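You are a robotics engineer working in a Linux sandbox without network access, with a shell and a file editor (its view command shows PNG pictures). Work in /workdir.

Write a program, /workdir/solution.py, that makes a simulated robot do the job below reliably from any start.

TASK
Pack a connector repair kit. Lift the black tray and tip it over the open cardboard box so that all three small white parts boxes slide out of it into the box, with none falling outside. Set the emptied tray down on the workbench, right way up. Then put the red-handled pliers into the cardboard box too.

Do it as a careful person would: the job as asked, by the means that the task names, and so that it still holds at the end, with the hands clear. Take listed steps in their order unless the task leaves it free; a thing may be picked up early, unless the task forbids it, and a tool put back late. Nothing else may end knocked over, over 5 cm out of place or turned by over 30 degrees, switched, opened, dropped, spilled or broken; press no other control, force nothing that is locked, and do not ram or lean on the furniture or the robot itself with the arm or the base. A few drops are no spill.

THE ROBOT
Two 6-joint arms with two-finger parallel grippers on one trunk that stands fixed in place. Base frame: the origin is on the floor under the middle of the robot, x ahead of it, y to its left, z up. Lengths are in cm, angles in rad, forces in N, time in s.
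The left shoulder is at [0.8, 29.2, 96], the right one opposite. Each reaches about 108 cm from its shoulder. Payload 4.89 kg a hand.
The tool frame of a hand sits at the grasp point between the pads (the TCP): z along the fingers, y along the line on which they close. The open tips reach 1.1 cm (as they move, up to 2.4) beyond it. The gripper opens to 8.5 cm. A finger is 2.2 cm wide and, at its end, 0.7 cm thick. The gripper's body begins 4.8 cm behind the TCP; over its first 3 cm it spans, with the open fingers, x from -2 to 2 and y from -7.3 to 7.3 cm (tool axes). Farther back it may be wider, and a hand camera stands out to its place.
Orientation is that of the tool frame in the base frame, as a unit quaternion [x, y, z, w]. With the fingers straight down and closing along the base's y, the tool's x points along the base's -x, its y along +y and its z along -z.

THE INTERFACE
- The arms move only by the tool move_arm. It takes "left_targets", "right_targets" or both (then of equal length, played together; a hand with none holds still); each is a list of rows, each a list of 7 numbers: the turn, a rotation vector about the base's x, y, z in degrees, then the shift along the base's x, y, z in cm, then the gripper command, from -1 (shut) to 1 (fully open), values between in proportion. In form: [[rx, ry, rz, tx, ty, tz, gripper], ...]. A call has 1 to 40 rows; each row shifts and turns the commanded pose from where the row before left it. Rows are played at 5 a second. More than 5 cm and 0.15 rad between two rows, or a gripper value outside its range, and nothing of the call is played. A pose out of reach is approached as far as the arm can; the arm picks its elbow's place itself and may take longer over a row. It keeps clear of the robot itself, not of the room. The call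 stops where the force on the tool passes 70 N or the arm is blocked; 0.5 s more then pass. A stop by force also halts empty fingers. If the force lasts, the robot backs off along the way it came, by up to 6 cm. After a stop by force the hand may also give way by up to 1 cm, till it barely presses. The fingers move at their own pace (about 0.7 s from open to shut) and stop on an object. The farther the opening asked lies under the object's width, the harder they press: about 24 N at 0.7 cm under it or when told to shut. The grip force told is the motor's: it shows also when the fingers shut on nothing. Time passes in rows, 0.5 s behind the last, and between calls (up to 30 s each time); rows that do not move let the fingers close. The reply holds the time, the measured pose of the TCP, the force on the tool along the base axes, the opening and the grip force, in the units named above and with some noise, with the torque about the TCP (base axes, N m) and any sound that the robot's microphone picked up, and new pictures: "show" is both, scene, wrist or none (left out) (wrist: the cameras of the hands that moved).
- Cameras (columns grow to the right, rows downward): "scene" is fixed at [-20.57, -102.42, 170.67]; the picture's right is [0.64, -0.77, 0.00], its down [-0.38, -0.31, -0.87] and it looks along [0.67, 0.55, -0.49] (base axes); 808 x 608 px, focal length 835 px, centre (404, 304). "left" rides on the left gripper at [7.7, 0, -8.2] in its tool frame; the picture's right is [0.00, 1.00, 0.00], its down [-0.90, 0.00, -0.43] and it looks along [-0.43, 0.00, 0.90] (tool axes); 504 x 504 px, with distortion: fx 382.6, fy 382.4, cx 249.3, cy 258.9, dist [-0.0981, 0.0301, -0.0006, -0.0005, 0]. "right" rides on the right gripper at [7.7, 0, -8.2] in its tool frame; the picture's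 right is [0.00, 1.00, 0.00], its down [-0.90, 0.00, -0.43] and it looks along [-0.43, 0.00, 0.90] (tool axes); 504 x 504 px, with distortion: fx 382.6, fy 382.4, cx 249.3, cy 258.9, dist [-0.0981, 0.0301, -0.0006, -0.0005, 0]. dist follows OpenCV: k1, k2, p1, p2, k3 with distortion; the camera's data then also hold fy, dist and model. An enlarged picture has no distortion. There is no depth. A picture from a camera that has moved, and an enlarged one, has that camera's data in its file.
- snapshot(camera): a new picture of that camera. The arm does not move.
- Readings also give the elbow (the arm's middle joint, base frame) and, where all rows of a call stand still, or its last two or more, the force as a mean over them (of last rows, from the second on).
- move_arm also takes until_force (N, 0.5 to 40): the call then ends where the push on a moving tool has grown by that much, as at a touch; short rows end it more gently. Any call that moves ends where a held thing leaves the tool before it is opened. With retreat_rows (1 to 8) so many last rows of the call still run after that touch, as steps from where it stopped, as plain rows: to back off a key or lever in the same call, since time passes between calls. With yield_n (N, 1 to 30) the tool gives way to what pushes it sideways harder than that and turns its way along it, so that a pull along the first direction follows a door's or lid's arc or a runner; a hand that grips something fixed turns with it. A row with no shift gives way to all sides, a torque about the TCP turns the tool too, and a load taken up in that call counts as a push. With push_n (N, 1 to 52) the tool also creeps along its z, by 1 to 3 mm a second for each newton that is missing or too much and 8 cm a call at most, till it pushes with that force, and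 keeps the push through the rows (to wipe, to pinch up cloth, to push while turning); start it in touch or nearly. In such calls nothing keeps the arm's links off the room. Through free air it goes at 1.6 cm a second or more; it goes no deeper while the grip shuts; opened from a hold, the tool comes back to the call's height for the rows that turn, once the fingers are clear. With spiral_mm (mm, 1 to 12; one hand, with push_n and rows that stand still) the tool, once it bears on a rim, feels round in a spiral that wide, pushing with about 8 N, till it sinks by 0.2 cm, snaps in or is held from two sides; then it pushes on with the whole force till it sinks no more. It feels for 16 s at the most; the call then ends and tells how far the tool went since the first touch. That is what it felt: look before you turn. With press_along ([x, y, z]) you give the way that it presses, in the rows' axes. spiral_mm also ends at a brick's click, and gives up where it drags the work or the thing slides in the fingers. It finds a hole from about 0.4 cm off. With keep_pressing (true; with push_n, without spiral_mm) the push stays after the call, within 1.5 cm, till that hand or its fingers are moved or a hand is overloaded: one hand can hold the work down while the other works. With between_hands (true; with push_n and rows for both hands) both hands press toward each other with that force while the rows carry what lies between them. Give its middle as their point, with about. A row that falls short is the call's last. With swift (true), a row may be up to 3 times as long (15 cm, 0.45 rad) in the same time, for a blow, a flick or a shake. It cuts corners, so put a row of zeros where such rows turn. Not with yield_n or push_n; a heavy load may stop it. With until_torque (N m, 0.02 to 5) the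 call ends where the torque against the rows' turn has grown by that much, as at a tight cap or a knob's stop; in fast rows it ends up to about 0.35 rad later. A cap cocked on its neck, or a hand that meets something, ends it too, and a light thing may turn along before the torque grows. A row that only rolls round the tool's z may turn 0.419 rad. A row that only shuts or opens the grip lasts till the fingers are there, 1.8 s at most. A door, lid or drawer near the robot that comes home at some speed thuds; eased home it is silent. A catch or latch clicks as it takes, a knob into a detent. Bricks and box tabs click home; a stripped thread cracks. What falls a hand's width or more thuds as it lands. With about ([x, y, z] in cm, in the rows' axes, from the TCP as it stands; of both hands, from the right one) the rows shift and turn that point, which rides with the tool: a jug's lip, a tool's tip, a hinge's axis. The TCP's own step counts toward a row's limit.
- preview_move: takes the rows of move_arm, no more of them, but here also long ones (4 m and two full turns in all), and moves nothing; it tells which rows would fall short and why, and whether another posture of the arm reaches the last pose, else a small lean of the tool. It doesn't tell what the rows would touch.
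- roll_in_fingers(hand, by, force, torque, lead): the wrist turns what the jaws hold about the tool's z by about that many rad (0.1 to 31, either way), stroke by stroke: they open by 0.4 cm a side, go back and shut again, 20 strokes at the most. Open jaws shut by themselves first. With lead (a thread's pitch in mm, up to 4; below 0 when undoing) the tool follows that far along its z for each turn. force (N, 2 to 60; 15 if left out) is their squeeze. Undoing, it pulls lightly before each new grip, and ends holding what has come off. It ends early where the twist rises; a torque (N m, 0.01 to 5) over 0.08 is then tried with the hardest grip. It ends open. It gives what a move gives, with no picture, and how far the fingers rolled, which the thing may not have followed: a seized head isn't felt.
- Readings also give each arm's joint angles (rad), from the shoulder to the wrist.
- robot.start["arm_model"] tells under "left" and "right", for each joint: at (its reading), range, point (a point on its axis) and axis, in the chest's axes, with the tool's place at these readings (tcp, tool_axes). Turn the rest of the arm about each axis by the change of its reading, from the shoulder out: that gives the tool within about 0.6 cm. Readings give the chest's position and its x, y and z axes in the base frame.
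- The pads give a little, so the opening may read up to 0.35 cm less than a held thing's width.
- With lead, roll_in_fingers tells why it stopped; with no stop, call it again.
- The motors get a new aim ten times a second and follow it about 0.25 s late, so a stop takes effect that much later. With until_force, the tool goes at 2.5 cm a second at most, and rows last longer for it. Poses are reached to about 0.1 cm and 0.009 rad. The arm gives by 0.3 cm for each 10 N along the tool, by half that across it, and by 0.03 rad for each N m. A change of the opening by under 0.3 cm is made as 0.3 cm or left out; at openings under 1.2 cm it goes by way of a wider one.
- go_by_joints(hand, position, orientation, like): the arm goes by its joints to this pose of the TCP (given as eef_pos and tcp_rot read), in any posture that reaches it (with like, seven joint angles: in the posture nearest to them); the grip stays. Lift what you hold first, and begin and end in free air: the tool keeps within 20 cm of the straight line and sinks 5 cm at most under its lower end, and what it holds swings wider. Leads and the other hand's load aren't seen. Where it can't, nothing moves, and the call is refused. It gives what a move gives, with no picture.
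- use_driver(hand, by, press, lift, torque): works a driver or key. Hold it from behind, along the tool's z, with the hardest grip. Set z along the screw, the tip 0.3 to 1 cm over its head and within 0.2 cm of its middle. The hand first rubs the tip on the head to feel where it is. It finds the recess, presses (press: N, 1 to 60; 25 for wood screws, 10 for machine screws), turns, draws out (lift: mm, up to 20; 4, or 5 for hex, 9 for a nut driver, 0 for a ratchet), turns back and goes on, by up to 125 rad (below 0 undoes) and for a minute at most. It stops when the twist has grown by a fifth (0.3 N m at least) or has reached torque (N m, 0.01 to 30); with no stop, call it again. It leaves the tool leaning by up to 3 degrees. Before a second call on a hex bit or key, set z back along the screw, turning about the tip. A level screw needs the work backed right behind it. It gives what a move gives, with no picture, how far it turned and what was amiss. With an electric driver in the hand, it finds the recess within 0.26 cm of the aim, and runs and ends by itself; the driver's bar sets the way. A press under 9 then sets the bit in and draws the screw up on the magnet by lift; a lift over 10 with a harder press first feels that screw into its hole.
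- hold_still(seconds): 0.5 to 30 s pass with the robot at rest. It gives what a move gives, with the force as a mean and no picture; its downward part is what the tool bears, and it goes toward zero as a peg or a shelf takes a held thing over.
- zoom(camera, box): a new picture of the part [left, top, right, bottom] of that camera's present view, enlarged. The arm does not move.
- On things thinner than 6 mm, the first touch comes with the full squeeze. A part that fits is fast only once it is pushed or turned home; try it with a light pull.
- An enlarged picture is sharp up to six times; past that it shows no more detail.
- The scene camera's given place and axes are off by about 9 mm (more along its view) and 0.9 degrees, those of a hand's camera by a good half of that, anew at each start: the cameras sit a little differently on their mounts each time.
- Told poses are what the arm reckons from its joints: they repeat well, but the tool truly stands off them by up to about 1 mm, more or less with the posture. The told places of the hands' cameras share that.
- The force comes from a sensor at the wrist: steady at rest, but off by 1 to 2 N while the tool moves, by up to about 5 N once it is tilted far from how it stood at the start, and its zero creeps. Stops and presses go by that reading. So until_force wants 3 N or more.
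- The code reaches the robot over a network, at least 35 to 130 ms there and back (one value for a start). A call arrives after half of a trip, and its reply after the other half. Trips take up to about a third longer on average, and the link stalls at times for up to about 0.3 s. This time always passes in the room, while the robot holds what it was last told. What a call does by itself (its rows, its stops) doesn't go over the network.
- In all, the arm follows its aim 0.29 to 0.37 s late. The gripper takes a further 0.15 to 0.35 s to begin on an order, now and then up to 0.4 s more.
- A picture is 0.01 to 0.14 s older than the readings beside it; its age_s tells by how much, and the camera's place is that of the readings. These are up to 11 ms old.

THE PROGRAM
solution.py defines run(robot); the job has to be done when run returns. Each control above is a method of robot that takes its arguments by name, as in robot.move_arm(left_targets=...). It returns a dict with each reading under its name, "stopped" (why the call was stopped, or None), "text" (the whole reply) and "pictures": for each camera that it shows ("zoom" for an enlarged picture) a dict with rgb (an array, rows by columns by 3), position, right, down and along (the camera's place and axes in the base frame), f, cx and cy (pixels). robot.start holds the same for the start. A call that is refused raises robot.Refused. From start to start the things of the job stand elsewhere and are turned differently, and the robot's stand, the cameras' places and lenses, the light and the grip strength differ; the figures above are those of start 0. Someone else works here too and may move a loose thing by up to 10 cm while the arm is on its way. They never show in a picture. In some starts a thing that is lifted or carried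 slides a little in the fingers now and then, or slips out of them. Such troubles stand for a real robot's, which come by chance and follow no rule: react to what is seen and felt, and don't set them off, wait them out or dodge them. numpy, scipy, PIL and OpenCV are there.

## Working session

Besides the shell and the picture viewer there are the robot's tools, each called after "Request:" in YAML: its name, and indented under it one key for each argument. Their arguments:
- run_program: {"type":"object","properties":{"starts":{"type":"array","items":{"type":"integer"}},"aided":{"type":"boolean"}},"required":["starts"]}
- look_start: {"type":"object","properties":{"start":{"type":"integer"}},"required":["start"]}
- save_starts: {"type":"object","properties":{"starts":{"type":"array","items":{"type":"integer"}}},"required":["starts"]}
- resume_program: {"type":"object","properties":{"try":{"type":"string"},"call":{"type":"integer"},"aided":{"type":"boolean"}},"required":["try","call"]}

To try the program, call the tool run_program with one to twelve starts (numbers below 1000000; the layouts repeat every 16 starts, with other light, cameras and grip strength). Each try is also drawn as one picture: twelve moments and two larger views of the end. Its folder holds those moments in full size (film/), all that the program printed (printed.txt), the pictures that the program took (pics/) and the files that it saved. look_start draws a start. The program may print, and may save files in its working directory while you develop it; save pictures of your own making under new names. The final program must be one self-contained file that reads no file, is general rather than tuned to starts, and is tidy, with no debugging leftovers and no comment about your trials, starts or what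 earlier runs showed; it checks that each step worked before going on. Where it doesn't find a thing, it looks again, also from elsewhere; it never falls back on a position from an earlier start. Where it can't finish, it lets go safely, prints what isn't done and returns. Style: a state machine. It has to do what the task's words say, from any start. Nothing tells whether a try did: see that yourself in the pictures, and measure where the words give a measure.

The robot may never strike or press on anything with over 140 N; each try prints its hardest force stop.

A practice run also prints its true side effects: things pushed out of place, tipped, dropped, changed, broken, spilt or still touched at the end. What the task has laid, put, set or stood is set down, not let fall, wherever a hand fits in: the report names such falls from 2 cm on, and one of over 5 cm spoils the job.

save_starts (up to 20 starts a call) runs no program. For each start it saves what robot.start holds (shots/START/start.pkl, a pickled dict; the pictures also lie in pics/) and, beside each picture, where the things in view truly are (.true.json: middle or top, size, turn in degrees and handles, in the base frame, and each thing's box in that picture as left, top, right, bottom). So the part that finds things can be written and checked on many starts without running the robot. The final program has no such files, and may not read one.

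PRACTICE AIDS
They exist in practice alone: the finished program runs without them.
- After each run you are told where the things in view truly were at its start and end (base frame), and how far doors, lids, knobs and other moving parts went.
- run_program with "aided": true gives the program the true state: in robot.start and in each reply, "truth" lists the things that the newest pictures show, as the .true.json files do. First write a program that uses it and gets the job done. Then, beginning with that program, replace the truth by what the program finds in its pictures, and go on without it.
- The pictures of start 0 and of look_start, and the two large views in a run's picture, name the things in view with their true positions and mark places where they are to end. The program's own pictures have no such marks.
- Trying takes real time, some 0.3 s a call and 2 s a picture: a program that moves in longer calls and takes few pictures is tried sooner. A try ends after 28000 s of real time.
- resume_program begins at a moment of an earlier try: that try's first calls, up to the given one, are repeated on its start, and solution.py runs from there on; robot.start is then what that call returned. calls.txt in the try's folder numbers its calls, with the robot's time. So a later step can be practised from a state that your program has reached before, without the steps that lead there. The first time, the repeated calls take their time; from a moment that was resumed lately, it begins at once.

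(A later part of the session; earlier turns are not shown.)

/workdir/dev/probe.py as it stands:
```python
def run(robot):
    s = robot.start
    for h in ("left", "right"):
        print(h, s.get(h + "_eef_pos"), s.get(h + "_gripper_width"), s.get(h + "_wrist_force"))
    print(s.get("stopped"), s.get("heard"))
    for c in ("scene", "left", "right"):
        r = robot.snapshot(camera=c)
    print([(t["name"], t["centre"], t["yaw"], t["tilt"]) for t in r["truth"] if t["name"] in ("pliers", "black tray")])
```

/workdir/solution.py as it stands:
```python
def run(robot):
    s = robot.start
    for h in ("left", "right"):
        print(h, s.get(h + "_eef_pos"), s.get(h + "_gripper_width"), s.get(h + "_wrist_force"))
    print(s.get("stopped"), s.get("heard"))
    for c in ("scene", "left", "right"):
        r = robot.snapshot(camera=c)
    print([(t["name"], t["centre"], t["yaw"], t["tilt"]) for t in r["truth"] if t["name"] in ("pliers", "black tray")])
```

Request:
resume_program:
  try: "029_start242"
  call: 80
  aided: true

```text
start 242: the program ran to its end; ended at 135 s after 3 calls; force stops 0; side effects: pliers on the floor; picture: runs/030_start242/film.png
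truly, at the start (base frame, cm): black tray middle [77.0, 25.0, 76.5], turned -90.0 degrees; open cardboard box middle [78.7, -10.2, 83.0], turned -90.0 degrees; parts box middle [77.0, 31.5, 77.1], turned 0.0 degrees; parts box middle [77.0, 25.0, 77.1], turned 0.0 degrees; parts box middle [77.0, 18.5, 77.1], turned 0.0 degrees; workbench top [77.5, -32.0, 75.0], turned -90.0 degrees; pliers middle [81.4, -54.6, 75.8], turned 65.0 degrees
truly, at the end (base frame, cm): black tray middle [77.7, 23.8, 76.5], turned -90.0 degrees; open cardboard box middle [78.6, -10.2, 83.0], turned -90.0 degrees; parts box middle [75.6, -7.7, 77.3], turned -143.0 degrees; parts box middle [77.5, -13.9, 77.3], turned -156.0 degrees; parts box middle [80.9, -19.8, 79.3], turned -82.0 degrees; workbench top [77.5, -32.0, 75.0], turned -90.0 degrees; pliers middle [60.7, -38.7, 18.0], turned -155.0 degrees; water spray bottle trigger middle [103.5, -27.5, 93.0], turned to -0.0 degrees (shut 0.0, open 20.0); epoxy syringe middle [96.0, -40.0, 79.4], turned -90.0 degrees; epoxy syringe middle [96.0, -43.6, 79.4], turned -90.0 degrees; water spray bottle middle [103.5, -30.5, 86.2], turned -90.0 degrees; epoxy syringe middle [96.0, -47.2, 79.4], turned -90.0 degrees; sponge middle [95.5, -23.8, 76.6]; epoxy syringe middle [96.0, -50.8, 79.4], turned -90.0 degrees; syringe rack middle [96.0, -49.0, 76.5], turned -90.0 degrees; epoxy syringe middle [96.0, -54.4, 79.4], turned -90.0 degrees
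truly, parts that move: water spray bottle trigger turns from 0 (shut) to 20 (open) degrees: -0 at the start, -0 to -0 on the way, -0 at the end; ferrule polisher power switch turns from 0 (shut) to 48 (open) degrees: -0 at the start, -0 to -0 on the way, -0 at the end; ferrule polisher start button slides from 0 (shut) to 3 (open) mm: -0 at the start, -0 to -0 on the way, -0 at the end; ferrule polisher time dial turns from 0 (shut) to 160 (open) degrees: 0 at the start, 0 to 0 on the way, 0 at the end; polisher platen turns from 0 (shut) to 360 (open) degrees: -0 at the start, -0 to -0 on the way, -0 at the end; temperature controller heat dial turns from 0 (shut) to 240 (open) degrees: 80 at the start, 80 to 80 on the way, 80 at the end; temperature controller heater switch turns from 0 (shut) to 48 (open) degrees: -0 at the start, -0 to -0 on the way, -0 at the end; temperature controller power switch turns from 0 (shut) to 48 (open) degrees: -0 at the start, -0 to -0 on the way, -0 at the end
left [69.28, 16.51, 126.75] 8.52 [-0.9, -0.1, -1.7]
right [77.9, -33.27, 102.59] 0.84 [0.5, 0.1, 0.6]
stopped in row 12 (right hand): the held thing left the tool; the commanded pose is now the measured one thud
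[('black tray', [77.7, 23.8, 76.5], -90.0, 0), ('pliers', [60.2, -42.5, 16.4], -165.0, 69)]
```

Request:
resume_program:
  try: "029_start244"
  call: 136
  aided: true

```text
start 244: the program ran to its end; ended at 235 s after 3 calls; force stops 0; side effects: black tray was dropped, not set down; picture: runs/031_start244/film.png
truly, at the start (base frame, cm): black tray middle [72.0, 30.0, 76.5], turned -90.0 degrees; open cardboard box middle [73.7, -5.2, 83.0], turned -90.0 degrees; parts box middle [72.0, 36.5, 77.1], turned 0.0 degrees; parts box middle [72.0, 30.0, 77.1], turned 0.0 degrees; parts box middle [72.0, 23.5, 77.1], turned 0.0 degrees; workbench top [72.5, -27.0, 75.0], turned -90.0 degrees; pliers middle [77.2, -33.8, 75.8], turned -60.0 degrees
truly, at the end (base frame, cm): black tray middle [72.2, 29.6, 76.5], turned -89.0 degrees; open cardboard box middle [73.6, -5.2, 83.0], turned -90.0 degrees; parts box middle [76.5, 4.9, 77.3], turned 172.0 degrees; parts box middle [74.4, -2.5, 77.3], turned -177.0 degrees; parts box middle [73.4, -11.0, 77.3], turned 175.0 degrees; workbench top [72.5, -27.0, 75.0], turned -90.0 degrees; pliers middle [77.2, -33.8, 75.8], turned -60.0 degrees; lapping pad middle [93.0, 22.5, 75.2], turned -90.0 degrees; empty curing fixture middle [92.5, 38.4, 77.3], turned -90.0 degrees; ferrule polisher power switch middle [99.9, 18.5, 78.4], turned to -0.0 degrees (shut 0.0, open 48.0); lapping pad middle [93.0, 8.0, 75.2], turned -70.0 degrees; ferrule polisher start button middle [100.6, 7.2, 79.2], slid to -0.0 (shut 0.0, open 0.3); temperature controller heat dial middle [109.8, 32.6, 79.6], turned to 80.0 degrees (shut 0.0, open 240.0); ferrule polisher time dial middle [99.8, 2.5, 78.7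], turned to 0.0 degrees (shut 0.0, open 160.0); polisher platen middle [110.0, 10.0, 84.2], turned to -0.0 degrees (shut 0.0, open 360.0); ferrule polisher middle [112.5, 10.0, 83.4], turned -90.0 degrees
truly, parts that move: water spray bottle trigger turns from 0 (shut) to 20 (open) degrees: -0 at the start, -0 to -0 on the way, -0 at the end; ferrule polisher power switch turns from 0 (shut) to 48 (open) degrees: -0 at the start, -0 to -0 on the way, -0 at the end; ferrule polisher start button slides from 0 (shut) to 3 (open) mm: -0 at the start, -0 to -0 on the way, -0 at the end; ferrule polisher time dial turns from 0 (shut) to 160 (open) degrees: 0 at the start, 0 to 0 on the way, 0 at the end; temperature controller heat dial turns from 0 (shut) to 240 (open) degrees: 80 at the start, 80 to 80 on the way, 80 at the end; temperature controller heater switch turns from 0 (shut) to 48 (open) degrees: -0 at the start, -0 to -0 on the way, -0 at the end; polisher platen turns from 0 (shut) to 360 (open) degrees: -0 at the start, -0 to -0 on the way, -0 at the end; ultrasonic bath lid turns from 0 (shut) to 97 (open) degrees: -0 at the start, -0 to -0 on the way, -0 at the end
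left [79.56, 27.69, 78.3] 2.28 [-0.3, -0.1, 0.3]
right [65.67, -30.77, 126.79] 8.52 [0.6, 1.0, 0.8]
None None
[('black tray', [72.2, 29.6, 76.5], -89.0, 0), ('pliers', [77.2, -33.8, 75.8], -60.0, 1)]
```

Request:
resume_program:
  try: "029_start244"
  call: 86
  aided: true

```text
start 244: the program ran to its end; ended at 150 s after 3 calls; force stops 0; side effects: black tray was dropped, not set down; picture: runs/032_start244/film.png
truly, at the start (base frame, cm): black tray middle [72.0, 30.0, 76.5], turned -90.0 degrees; open cardboard box middle [73.7, -5.2, 83.0], turned -90.0 degrees; parts box middle [72.0, 36.5, 77.1], turned 0.0 degrees; parts box middle [72.0, 30.0, 77.1], turned 0.0 degrees; parts box middle [72.0, 23.5, 77.1], turned 0.0 degrees; workbench top [72.5, -27.0, 75.0], turned -90.0 degrees; pliers middle [77.2, -33.8, 75.8], turned -60.0 degrees
truly, at the end (base frame, cm): black tray middle [73.2, 28.7, 76.5], turned -89.0 degrees; open cardboard box middle [73.6, -5.2, 83.0], turned -90.0 degrees; parts box middle [76.5, 4.9, 77.3], turned 172.0 degrees; parts box middle [74.4, -2.5, 77.3], turned -177.0 degrees; parts box middle [73.4, -11.0, 77.3], turned 175.0 degrees; workbench top [72.5, -27.0, 75.0], turned -90.0 degrees; pliers middle [77.2, -33.8, 75.8], turned -60.0 degrees; empty curing fixture middle [92.5, 38.4, 77.3], turned -90.0 degrees; lapping pad middle [93.0, 22.5, 75.2], turned -90.0 degrees; ferrule polisher power switch middle [99.9, 18.5, 78.4], turned to -0.0 degrees (shut 0.0, open 48.0); large cable hank middle [89.1, 68.2, 86.6], turned -90.0 degrees; temperature controller heat dial middle [109.8, 32.6, 79.6], turned to 80.0 degrees (shut 0.0, open 240.0); lapping pad middle [93.0, 8.0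, 75.2], turned -70.0 degrees
truly, parts that move: water spray bottle trigger turns from 0 (shut) to 20 (open) degrees: -0 at the start, -0 to -0 on the way, -0 at the end; ferrule polisher power switch turns from 0 (shut) to 48 (open) degrees: -0 at the start, -0 to -0 on the way, -0 at the end; ferrule polisher start button slides from 0 (shut) to 3 (open) mm: -0 at the start, -0 to -0 on the way, -0 at the end; ferrule polisher time dial turns from 0 (shut) to 160 (open) degrees: 0 at the start, 0 to 0 on the way, 0 at the end; temperature controller heat dial turns from 0 (shut) to 240 (open) degrees: 80 at the start, 80 to 80 on the way, 80 at the end; temperature controller heater switch turns from 0 (shut) to 48 (open) degrees: -0 at the start, -0 to -0 on the way, -0 at the end; polisher platen turns from 0 (shut) to 360 (open) degrees: -0 at the start, -0 to -0 on the way, -0 at the end; ultrasonic bath lid turns from 0 (shut) to 97 (open) degrees: -0 at the start, -0 to -0 on the way, -0 at the end
left [75.0, 33.77, 107.28] 8.48 [0.1, -0.5, -0.3]
right [65.71, -30.74, 126.77] 8.52 [0.5, 0.0, 0.8]
None None
[('black tray', [73.2, 28.7, 76.5], -89.0, 0), ('pliers', [77.2, -33.8, 75.8], -60.0, 1)]
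```

Request:
resume_program:
  try: "029_start244"
  call: 46
  aided: true

```text
start 244: the program ran to its end; ended at 74 s after 3 calls; force stops 0; side effects: black tray was dropped, not set down; picture: runs/033_start244/film.png
truly, at the start (base frame, cm): black tray middle [72.0, 30.0, 76.5], turned -90.0 degrees; open cardboard box middle [73.7, -5.2, 83.0], turned -90.0 degrees; parts box middle [72.0, 36.5, 77.1], turned 0.0 degrees; parts box middle [72.0, 30.0, 77.1], turned 0.0 degrees; parts box middle [72.0, 23.5, 77.1], turned 0.0 degrees; workbench top [72.5, -27.0, 75.0], turned -90.0 degrees; pliers middle [77.2, -33.8, 75.8], turned -60.0 degrees
truly, at the end (base frame, cm): black tray middle [75.2, 31.2, 76.5], turned -92.0 degrees; open cardboard box middle [73.7, -5.2, 83.0], turned -90.0 degrees; parts box middle [73.0, 36.1, 77.1], turned -2.0 degrees; parts box middle [72.2, 30.4, 77.1], turned -2.0 degrees; parts box middle [71.7, 23.3, 77.1], turned -1.0 degrees; workbench top [72.5, -27.0, 75.0], turned -90.0 degrees; pliers middle [77.2, -33.8, 75.8], turned -60.0 degrees; empty curing fixture middle [92.5, 38.4, 77.3], turned -90.0 degrees; lapping pad middle [93.0, 22.5, 75.2], turned -90.0 degrees; ferrule polisher power switch middle [99.9, 18.5, 78.4], turned to -0.0 degrees (shut 0.0, open 48.0); large cable hank middle [89.1, 68.2, 86.6], turned -90.0 degrees; temperature controller heat dial middle [109.8, 32.6, 79.6], turned to 80.0 degrees (shut 0.0, open 240.0); temperature controller heater switch middle [109.9, 37.4, 77.8], turned to -0.0 degrees (shut 0.0, open 48.0); temperature controller power switch middle [109.9, 42.0, 77.8], turned to -0.0 degrees (shut 0.0, open 48.0)
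truly, parts that move: water spray bottle trigger turns from 0 (shut) to 20 (open) degrees: -0 at the start, -0 to -0 on the way, -0 at the end; ferrule polisher power switch turns from 0 (shut) to 48 (open) degrees: -0 at the start, -0 to -0 on the way, -0 at the end; ferrule polisher start button slides from 0 (shut) to 3 (open) mm: -0 at the start, -0 to -0 on the way, -0 at the end; ferrule polisher time dial turns from 0 (shut) to 160 (open) degrees: 0 at the start, 0 to 0 on the way, 0 at the end; temperature controller heat dial turns from 0 (shut) to 240 (open) degrees: 80 at the start, 80 to 80 on the way, 80 at the end; temperature controller heater switch turns from 0 (shut) to 48 (open) degrees: -0 at the start, -0 to -0 on the way, -0 at the end; polisher platen turns from 0 (shut) to 360 (open) degrees: -0 at the start, -0 to -0 on the way, -0 at the end; temperature controller power switch turns from 0 (shut) to 48 (open) degrees: -0 at the start, -0 to -0 on the way, -0 at the end
left [76.76, 36.01, 107.13] 8.52 [0.7, 0.0, 0.0]
right [65.71, -30.75, 126.77] 8.52 [0.6, 1.0, -0.1]
None None
[('black tray', [75.2, 31.2, 76.5], -92.0, 0), ('pliers', [77.2, -33.8, 75.8], -60.0, 1)]
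```

```bash
cd /workdir; grep -h -A2 "held thing left" runs/01[346]_*/log.txt runs/017_*/log.txt runs/021_*/log.txt | grep "held thing left" | sed -E 's/^[0-9]+ //; s/F\[.*w([0-9.]+) STOP stopped in (row [0-9]+).*/ w\1 \2/' | cut -c1-110
```

```text
move<take<pick_up<grip_tray t=32.8 l [79.07, 31.3, 81.08]  w0.0 row 4
move<travel<aim<look_from<locate<inspect_tray t=33.5 l [89.24, 31.15, 82.83]  w0.0 row 1
>> inspect_tray: the left hand did not arrive (stopped in row 1 (left hand): the held thing left the tool; the
move<lay_pliers t=124.0 r [80.86, -31.24, 97.01]  w0.0 row 7
move<lay_pliers t=118.7 r [69.53, -31.07, 101.59]  w1.0 row 11
move<carry<set_tray_down t=55.0 l [79.59, 29.91, 91.26]  w0.0 row 20
move<take<pick_up<grip_tray t=33.2 l [78.81, 35.18, 81.02]  w0.0 row 4
move<carry_tray t=61.6 l [76.19, 36.96, 91.85]  w0.0 row 5
move<carry<set_tray_down t=55.7 l [79.38, 29.75, 82.92]  w0.0 row 23
move<carry<set_tray_down t=100.9 l [79.34, 29.65, 82.94]  w0.0 row 20
move<lay_pliers t=106.3 r [73.3, -26.53, 101.47]  w2.55 row 11
move<lay_pliers t=137.7 r [71.61, -24.67, 81.75]  w0.0 row 1
move<lay_pliers t=169.0 r [72.63, -24.22, 89.04]  w0.0 row 4
move<take<pick_up<grip_pliers t=197.8 r [72.79, -24.58, 81.07]  w0.0 row 4
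move<take<pick_up<grip_tray t=33.6 l [89.32, 25.02, 81.01]  w0.0 row 4
move<take<pick_up<grip_pliers t=102.3 r [80.29, -46.22, 80.41]  w3.6 row 4
move<lay_pliers t=145.0 r [73.69, -45.44, 88.43]  w0.0 row 4
move<lay_pliers t=174.8 r [72.98, -16.72, 101.64]  w0.0 row 19
move<lay_pliers t=202.6 r [75.07, -22.42, 89.54]  w0.52 row 4
move<take<pick_up<grip_pliers t=135.2 r [86.81, -32.98, 80.3]  w3.36 row 4
move<lay_pliers t=152.8 r [72.85, -30.16, 94.86]  w1.4 row 6
move<take<pick_up<grip_pliers t=208.2 r [72.3, -31.81, 80.36]  w3.87 row 4
move<lay_pliers t=235.3 r [71.76, -31.72, 101.71]  w0.56 row 8
move<take<pick_up<grip_tray t=34.8 l [88.73, 24.73, 81.01]  w0.0 row 4
```

Request:
resume_program:
  try: "029_start244"
  call: 27
  aided: true

```text
start 244: the program ran to its end; ended at 40 s after 3 calls; force stops 0; side effects: black tray was dropped, not set down; picture: runs/034_start244/film.png
truly, at the start (base frame, cm): black tray middle [72.0, 30.0, 76.5], turned -90.0 degrees; open cardboard box middle [73.7, -5.2, 83.0], turned -90.0 degrees; parts box middle [72.0, 36.5, 77.1], turned 0.0 degrees; parts box middle [72.0, 30.0, 77.1], turned 0.0 degrees; parts box middle [72.0, 23.5, 77.1], turned 0.0 degrees; workbench top [72.5, -27.0, 75.0], turned -90.0 degrees; pliers middle [77.2, -33.8, 75.8], turned -60.0 degrees
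truly, at the end (base frame, cm): black tray middle [74.7, 31.4, 76.5], turned -92.0 degrees; open cardboard box middle [73.7, -5.2, 83.0], turned -90.0 degrees; parts box middle [73.0, 36.2, 77.1], turned -2.0 degrees; parts box middle [71.8, 30.6, 77.1], turned -3.0 degrees; parts box middle [71.4, 23.4, 77.1], turned -1.0 degrees; workbench top [72.5, -27.0, 75.0], turned -90.0 degrees; pliers middle [77.2, -33.8, 75.8], turned -60.0 degrees; empty curing fixture middle [92.5, 38.4, 77.3], turned -90.0 degrees; lapping pad middle [93.0, 22.5, 75.2], turned -90.0 degrees; ferrule polisher power switch middle [99.9, 18.5, 78.4], turned to -0.0 degrees (shut 0.0, open 48.0); lapping pad middle [93.0, 8.0, 75.2], turned -70.0 degrees; temperature controller heat dial middle [109.8, 32.6, 79.6], turned to 80.0 degrees (shut 0.0, open 240.0); ferrule polisher start button middle [100.6, 7.2, 79.2], slid to -0.0 (shut 0.0, open 0.3); ferrule polisher time dial middle [99.8, 2.5, 78.7], turned to 0.0 degrees (shut 0.0, open 160.0); polisher platen middle [110.0, 10.0, 84.2], turned to -0.0 degrees (shut 0.0, open 360.0); large cable hank middle [89.1, 68.2, 86.6], turned -90.0 degrees
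truly, parts that move: water spray bottle trigger turns from 0 (shut) to 20 (open) degrees: -0 at the start, -0 to -0 on the way, -0 at the end; ferrule polisher power switch turns from 0 (shut) to 48 (open) degrees: -0 at the start, -0 to -0 on the way, -0 at the end; ferrule polisher start button slides from 0 (shut) to 3 (open) mm: -0 at the start, -0 to -0 on the way, -0 at the end; ferrule polisher time dial turns from 0 (shut) to 160 (open) degrees: 0 at the start, 0 to 0 on the way, 0 at the end; temperature controller heat dial turns from 0 (shut) to 240 (open) degrees: 80 at the start, 80 to 80 on the way, 80 at the end; temperature controller heater switch turns from 0 (shut) to 48 (open) degrees: -0 at the start, -0 to -0 on the way, -0 at the end; polisher platen turns from 0 (shut) to 360 (open) degrees: -0 at the start, -0 to -0 on the way, -0 at the end
left [75.65, 30.42, 97.61] 0.0 [0.1, 0.0, 0.2]
right [65.69, -30.79, 126.78] 8.52 [0.7, 1.1, 0.0]
None None
[('black tray', [74.7, 31.4, 76.5], -92.0, 0), ('pliers', [77.2, -33.8, 75.8], -60.0, 1)]
```

```bash
cd /workdir; sed -i 's/s.get(h + "_wrist_force"))/s.get(h + "_wrist_force"), s.get(h + "_wrist_torque"), s.get(h + "_grasp_force"))/' dev/probe.py; cp dev/probe.py solution.py; grep -h -A1 "load<take<pick_up<grip_tray" runs/01[46]_*/log.txt | grep -v "^--" | sed -E 's/^[0-9]+ load<take<pick_up<grip_tray //; s/ r \[.*//' | paste - - | cut -c1-150 | head -30
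```

```text
t=28.9 l [78.95, 30.47, 78.05] F[0.7, -0.03, 0.68] T[0.01, 0.16, 0.0] w2.44 t=28.9	23 open_to<take<pick_up<grip_tray t=30.4 l [78.94, 30.47, 78.05] F[
t=32.9 l [78.97, 30.49, 81.03] F[0.62, -0.04, -2.52] T[0.02, -0.15, -0.04] w0.32 t=32.9	26 move<carry_tray t=40.8 l [77.08, -5.88, 116.58] F[-3.9, 1.5
t=30.4 l [88.88, 25.36, 77.95] F[-0.1, -0.07, -0.56] T[0.02, -0.08, -0.01] w2.52 t=30.4	23 open_to<take<pick_up<grip_tray t=32.2 l [88.88, 25.36, 77.9
t=34.8 l [88.92, 25.34, 80.94] F[-0.3, -0.06, -3.07] T[0.04, -0.22, -0.03] w0.27 t=34.8	26 move<carry_tray t=43.0 l [87.54, -10.17, 116.63] F[0.3, -2.
t=32.7 l [89.05, 25.96, 77.97] F[-0.16, -0.47, 0.3] T[0.07, -0.02, 0.0] w2.52 t=32.7	23 open_to<take<pick_up<grip_tray t=34.5 l [89.04, 25.97, 78.0] F
t=37.2 l [89.1, 25.95, 81.04] F[-0.06, -0.12, -2.97] T[0.05, -0.21, -0.01] w0.27 t=37.2	      black tray ([81.7, 24.9, 79.4], -90.0, 1)
t=29.6 l [79.09, 31.29, 78.03] F[-0.96, -0.26, 0.37] T[0.05, -0.12, 0.0] w2.52 t=29.6	23 open_to<take<pick_up<grip_tray t=31.3 l [79.08, 31.3, 78.03] 
t=53.9 l [78.83, 33.02, 78.03] F[-1.02, 0.4, 0.77] T[-0.01, -0.12, 0.01] w2.48 t=53.9	38 open_to<take<pick_up<grip_tray t=55.6 l [78.83, 33.02, 78.03]
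t=58.2 l [78.87, 33.04, 81.09] F[-0.03, -0.6, -3.24] T[0.16, -0.18, -0.01] w0.29 t=58.2	      black tray ([71.5, 29.7, 79.5], -88.0, 1)
t=28.7 l [89.27, 31.18, 77.96] F[0.25, -0.2, 0.17] T[0.03, 0.02, 0.0] w2.52 t=28.7	23 open_to<take<pick_up<grip_tray t=30.4 l [89.27, 31.18, 77.96] F[
t=52.4 l [89.5, 33.02, 77.98] F[0.12, -0.13, 0.5] T[0.02, -0.02, -0.01] w2.52 t=52.4	39 open_to<take<pick_up<grip_tray t=54.0 l [89.49, 33.04, 77.96] 
t=56.5 l [89.51, 33.03, 81.01] F[0.23, 0.27, -2.43] T[0.04, -0.17, -0.01] w0.27 t=56.5	      parts [([82.0, 36.3, 80.2], 0), ([82.1, 29.9, 80.1], 0), 
t=31.1 l [83.88, 25.68, 78.0] F[-0.31, 0.25, -0.43] T[0.0, -0.02, 0.01] w2.57 t=31.1	23 open_to<take<pick_up<grip_tray t=32.9 l [83.87, 25.68, 78.0] F
t=35.5 l [83.83, 25.74, 81.05] F[0.24, 0.06, -3.13] T[0.0, -0.12, 0.0] w0.27 t=35.5	      parts [([76.4, 31.5, 80.1], 1), ([76.4, 25.0, 80.1], 1), ([7
t=30.4 l [84.22, 29.13, 78.11] F[-0.25, 0.1, -0.02] T[-0.01, -0.05, 0.01] w2.48 t=30.4	23 open_to<take<pick_up<grip_tray t=32.1 l [84.21, 29.13, 78.12
t=34.7 l [84.27, 29.12, 81.17] F[-0.14, -0.05, -2.79] T[0.03, -0.18, -0.02] w0.28 t=34.7	      parts [([76.8, 36.4, 80.1], 0), ([76.8, 29.9, 80.2], 0)
t=29.3 l [79.3, 34.41, 77.93] F[0.44, -0.08, -0.05] T[0.03, 0.06, 0.01] w2.52 t=29.3	23 open_to<take<pick_up<grip_tray t=31.0 l [79.31, 34.41, 77.93] 
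t=33.6 l [79.34, 34.45, 80.94] F[0.02, 0.23, -2.76] T[-0.05, -0.19, -0.02] w0.32 t=33.6	      black tray ([72.0, 35.0, 79.4], -90.0, 1)
t=31.6 l [79.23, 30.68, 77.95] F[-0.33, -0.08, 0.3] T[-0.01, -0.04, -0.01] w2.52 t=31.6	23 open_to<take<pick_up<grip_tray t=33.1 l [79.23, 30.69, 77.9
t=35.7 l [79.28, 30.71, 80.97] F[0.22, -0.52, -3.14] T[0.1, -0.18, -0.02] w0.29 t=35.7	26 move<carry_tray t=43.7 l [78.07, -5.81, 116.67] F[3.2, 1.4, 
t=75.7 l [79.79, 30.18, 78.01] F[-0.16, -0.6, -0.93] T[0.08, -0.05, -0.01] w2.47 t=75.7	44 open_to<take<pick_up<grip_tray t=77.2 l [79.79, 30.17, 78.0
t=79.9 l [79.74, 30.18, 80.99] F[0.41, -0.72, -2.32] T[0.13, -0.03, 0.01] w0.29 t=79.9	47 move<carry<set_tray_down t=84.6 l [79.69, 29.81, 83.01] F[0.
t=29.5 l [84.17, 29.95, 77.92] F[-0.04, -0.71, 0.31] T[0.09, -0.01, -0.01] w2.48 t=29.5	23 open_to<take<pick_up<grip_tray t=31.1 l [84.08, 29.91, 77.9
t=33.6 l [84.11, 29.95, 80.96] F[0.46, -0.27, -3.02] T[0.07, -0.14, -0.02] w0.27 t=33.6	      parts [([76.8, 36.6, 80.0], 1), ([76.8, 30.1, 80.0], 1),
t=31.4 l [79.4, 28.06, 78.01] F[-0.88, -0.08, -0.5] T[-0.01, -0.07, -0.02] w2.48 t=31.4	23 open_to<take<pick_up<grip_tray t=33.2 l [79.38, 28.04, 78.0
t=35.9 l [79.32, 28.04, 81.08] F[-0.55, -0.24, -3.13] T[-0.01, -0.29, -0.01] w0.28 t=35.9	26 move<carry_tray t=43.9 l [77.9, -5.02, 116.74] F[3.4, -1.
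t=29.0 l [84.25, 24.8, 78.01] F[0.27, 0.07, -0.39] T[-0.01, 0.04, 0.01] w2.48 t=29.0	23 open_to<take<pick_up<grip_tray t=30.5 l [84.25, 24.8, 78.02] F
t=32.9 l [84.28, 24.82, 81.04] F[0.18, -0.27, -2.95] T[0.01, -0.17, 0.01] w0.28 t=32.9	      parts [([76.9, 31.4, 80.1], 1), ([77.0, 24.9, 80.1], 1), 
t=29.8 l [78.78, 35.17, 78.0] F[-0.32, -0.17, -0.22] T[0.06, -0.04, -0.02] w2.48 t=29.8	23 open_to<take<pick_up<grip_tray t=31.4 l [78.77, 35.17, 78.0
t=56.0 l [78.5, 36.94, 77.97] F[-0.4, -0.05, 0.06] T[-0.02, -0.04, 0.0] w2.43 t=56.0	39 open_to<take<pick_up<grip_tray t=57.6 l [78.5, 36.94, 77.97] F
```

Request:
resume_program:
  try: "029_start244"
  call: 25
  aided: true

```text
start 244: the program ran to its end; ended at 36 s after 3 calls; force stops 0; side effects: black tray is still touched; picture: runs/035_start244/film.png
truly, at the start (base frame, cm): black tray middle [72.0, 30.0, 76.5], turned -90.0 degrees; open cardboard box middle [73.7, -5.2, 83.0], turned -90.0 degrees; parts box middle [72.0, 36.5, 77.1], turned 0.0 degrees; parts box middle [72.0, 30.0, 77.1], turned 0.0 degrees; parts box middle [72.0, 23.5, 77.1], turned 0.0 degrees; workbench top [72.5, -27.0, 75.0], turned -90.0 degrees; pliers middle [77.2, -33.8, 75.8], turned -60.0 degrees
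truly, at the end (base frame, cm): black tray middle [72.2, 29.9, 79.4], turned -89.0 degrees; open cardboard box middle [73.7, -5.2, 83.0], turned -90.0 degrees; parts box middle [72.1, 36.4, 80.1], turned 1.0 degrees; parts box middle [72.2, 29.9, 80.0], turned 1.0 degrees; parts box middle [72.3, 23.4, 80.0], turned 1.0 degrees; workbench top [72.5, -27.0, 75.0], turned -90.0 degrees; pliers middle [77.2, -33.8, 75.8], turned -60.0 degrees; empty curing fixture middle [92.5, 38.4, 77.3], turned -90.0 degrees; lapping pad middle [93.0, 22.5, 75.2], turned -90.0 degrees; ferrule polisher power switch middle [99.9, 18.5, 78.4], turned to -0.0 degrees (shut 0.0, open 48.0); lapping pad middle [93.0, 8.0, 75.2], turned -70.0 degrees; temperature controller heat dial middle [109.8, 32.6, 79.6], turned to 80.0 degrees (shut 0.0, open 240.0); ferrule polisher start button middle [100.6, 7.2, 79.2], slid to -0.0 (shut 0.0, open 0.3); ferrule polisher time dial middle [99.8, 2.5, 78.7], turned to 0.0 degrees (shut 0.0, open 160.0); polisher platen middle [110.0, 10.0, 84.2], turned to -0.0 degrees (shut 0.0, open 360.0); ferrule polisher middle [112.5, 10.0, 83.4], turned -90.0 degrees
truly, parts that move: water spray bottle trigger turns from 0 (shut) to 20 (open) degrees: -0 at the start, -0 to -0 on the way, -0 at the end; ferrule polisher power switch turns from 0 (shut) to 48 (open) degrees: -0 at the start, -0 to -0 on the way, -0 at the end; ferrule polisher start button slides from 0 (shut) to 3 (open) mm: -0 at the start, -0 to -0 on the way, -0 at the end; ferrule polisher time dial turns from 0 (shut) to 160 (open) degrees: 0 at the start, 0 to 0 on the way, 0 at the end; temperature controller heat dial turns from 0 (shut) to 240 (open) degrees: 80 at the start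, 80 to 80 on the way, 80 at the end; temperature controller heater switch turns from 0 (shut) to 48 (open) degrees: -0 at the start, -0 to -0 on the way, -0 at the end; polisher platen turns from 0 (shut) to 360 (open) degrees: -0 at the start, -0 to -0 on the way, -0 at the end
left [79.54, 30.4, 80.99] 0.28 [0.2, 0.1, -2.6] [0.03, -0.17, -0.02] 21.2
right [65.7, -30.79, 126.77] 8.52 [0.1, 0.7, -0.2] [-0.06, 0.0, -0.01] 0.1
None None
[('black tray', [72.2, 29.9, 79.4], -89.0, 1), ('pliers', [77.2, -33.8, 75.8], -60.0, 1)]
```

```bash
cd /workdir && dev/build.sh final && wc -l solution.py && diff solution.py dev/solution_v5.py && echo same; cat dev/build.sh
```

```text
built
1141 solution.py
same
#!/bin/bash
# build.sh  dev build;  build.sh final;  build.sh inject "('left',lo,hi)";  build.sh resume "('016_start42','pliers'|'tray')"
cd /workdir; cat src/[a-e]_*.py > solution.py
if [ "$1" = final ]; then sed -i '/print("dbg/d' solution.py; else cat dev/wrap.py >> solution.py; echo "INJECT = RESUME = None" >> solution.py
[ "$1" = inject ] && echo "INJECT = $2" >> solution.py; [ "$1" = resume ] && echo "RESUME = $2" >> solution.py; fi
python3 -m py_compile solution.py && echo built
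```

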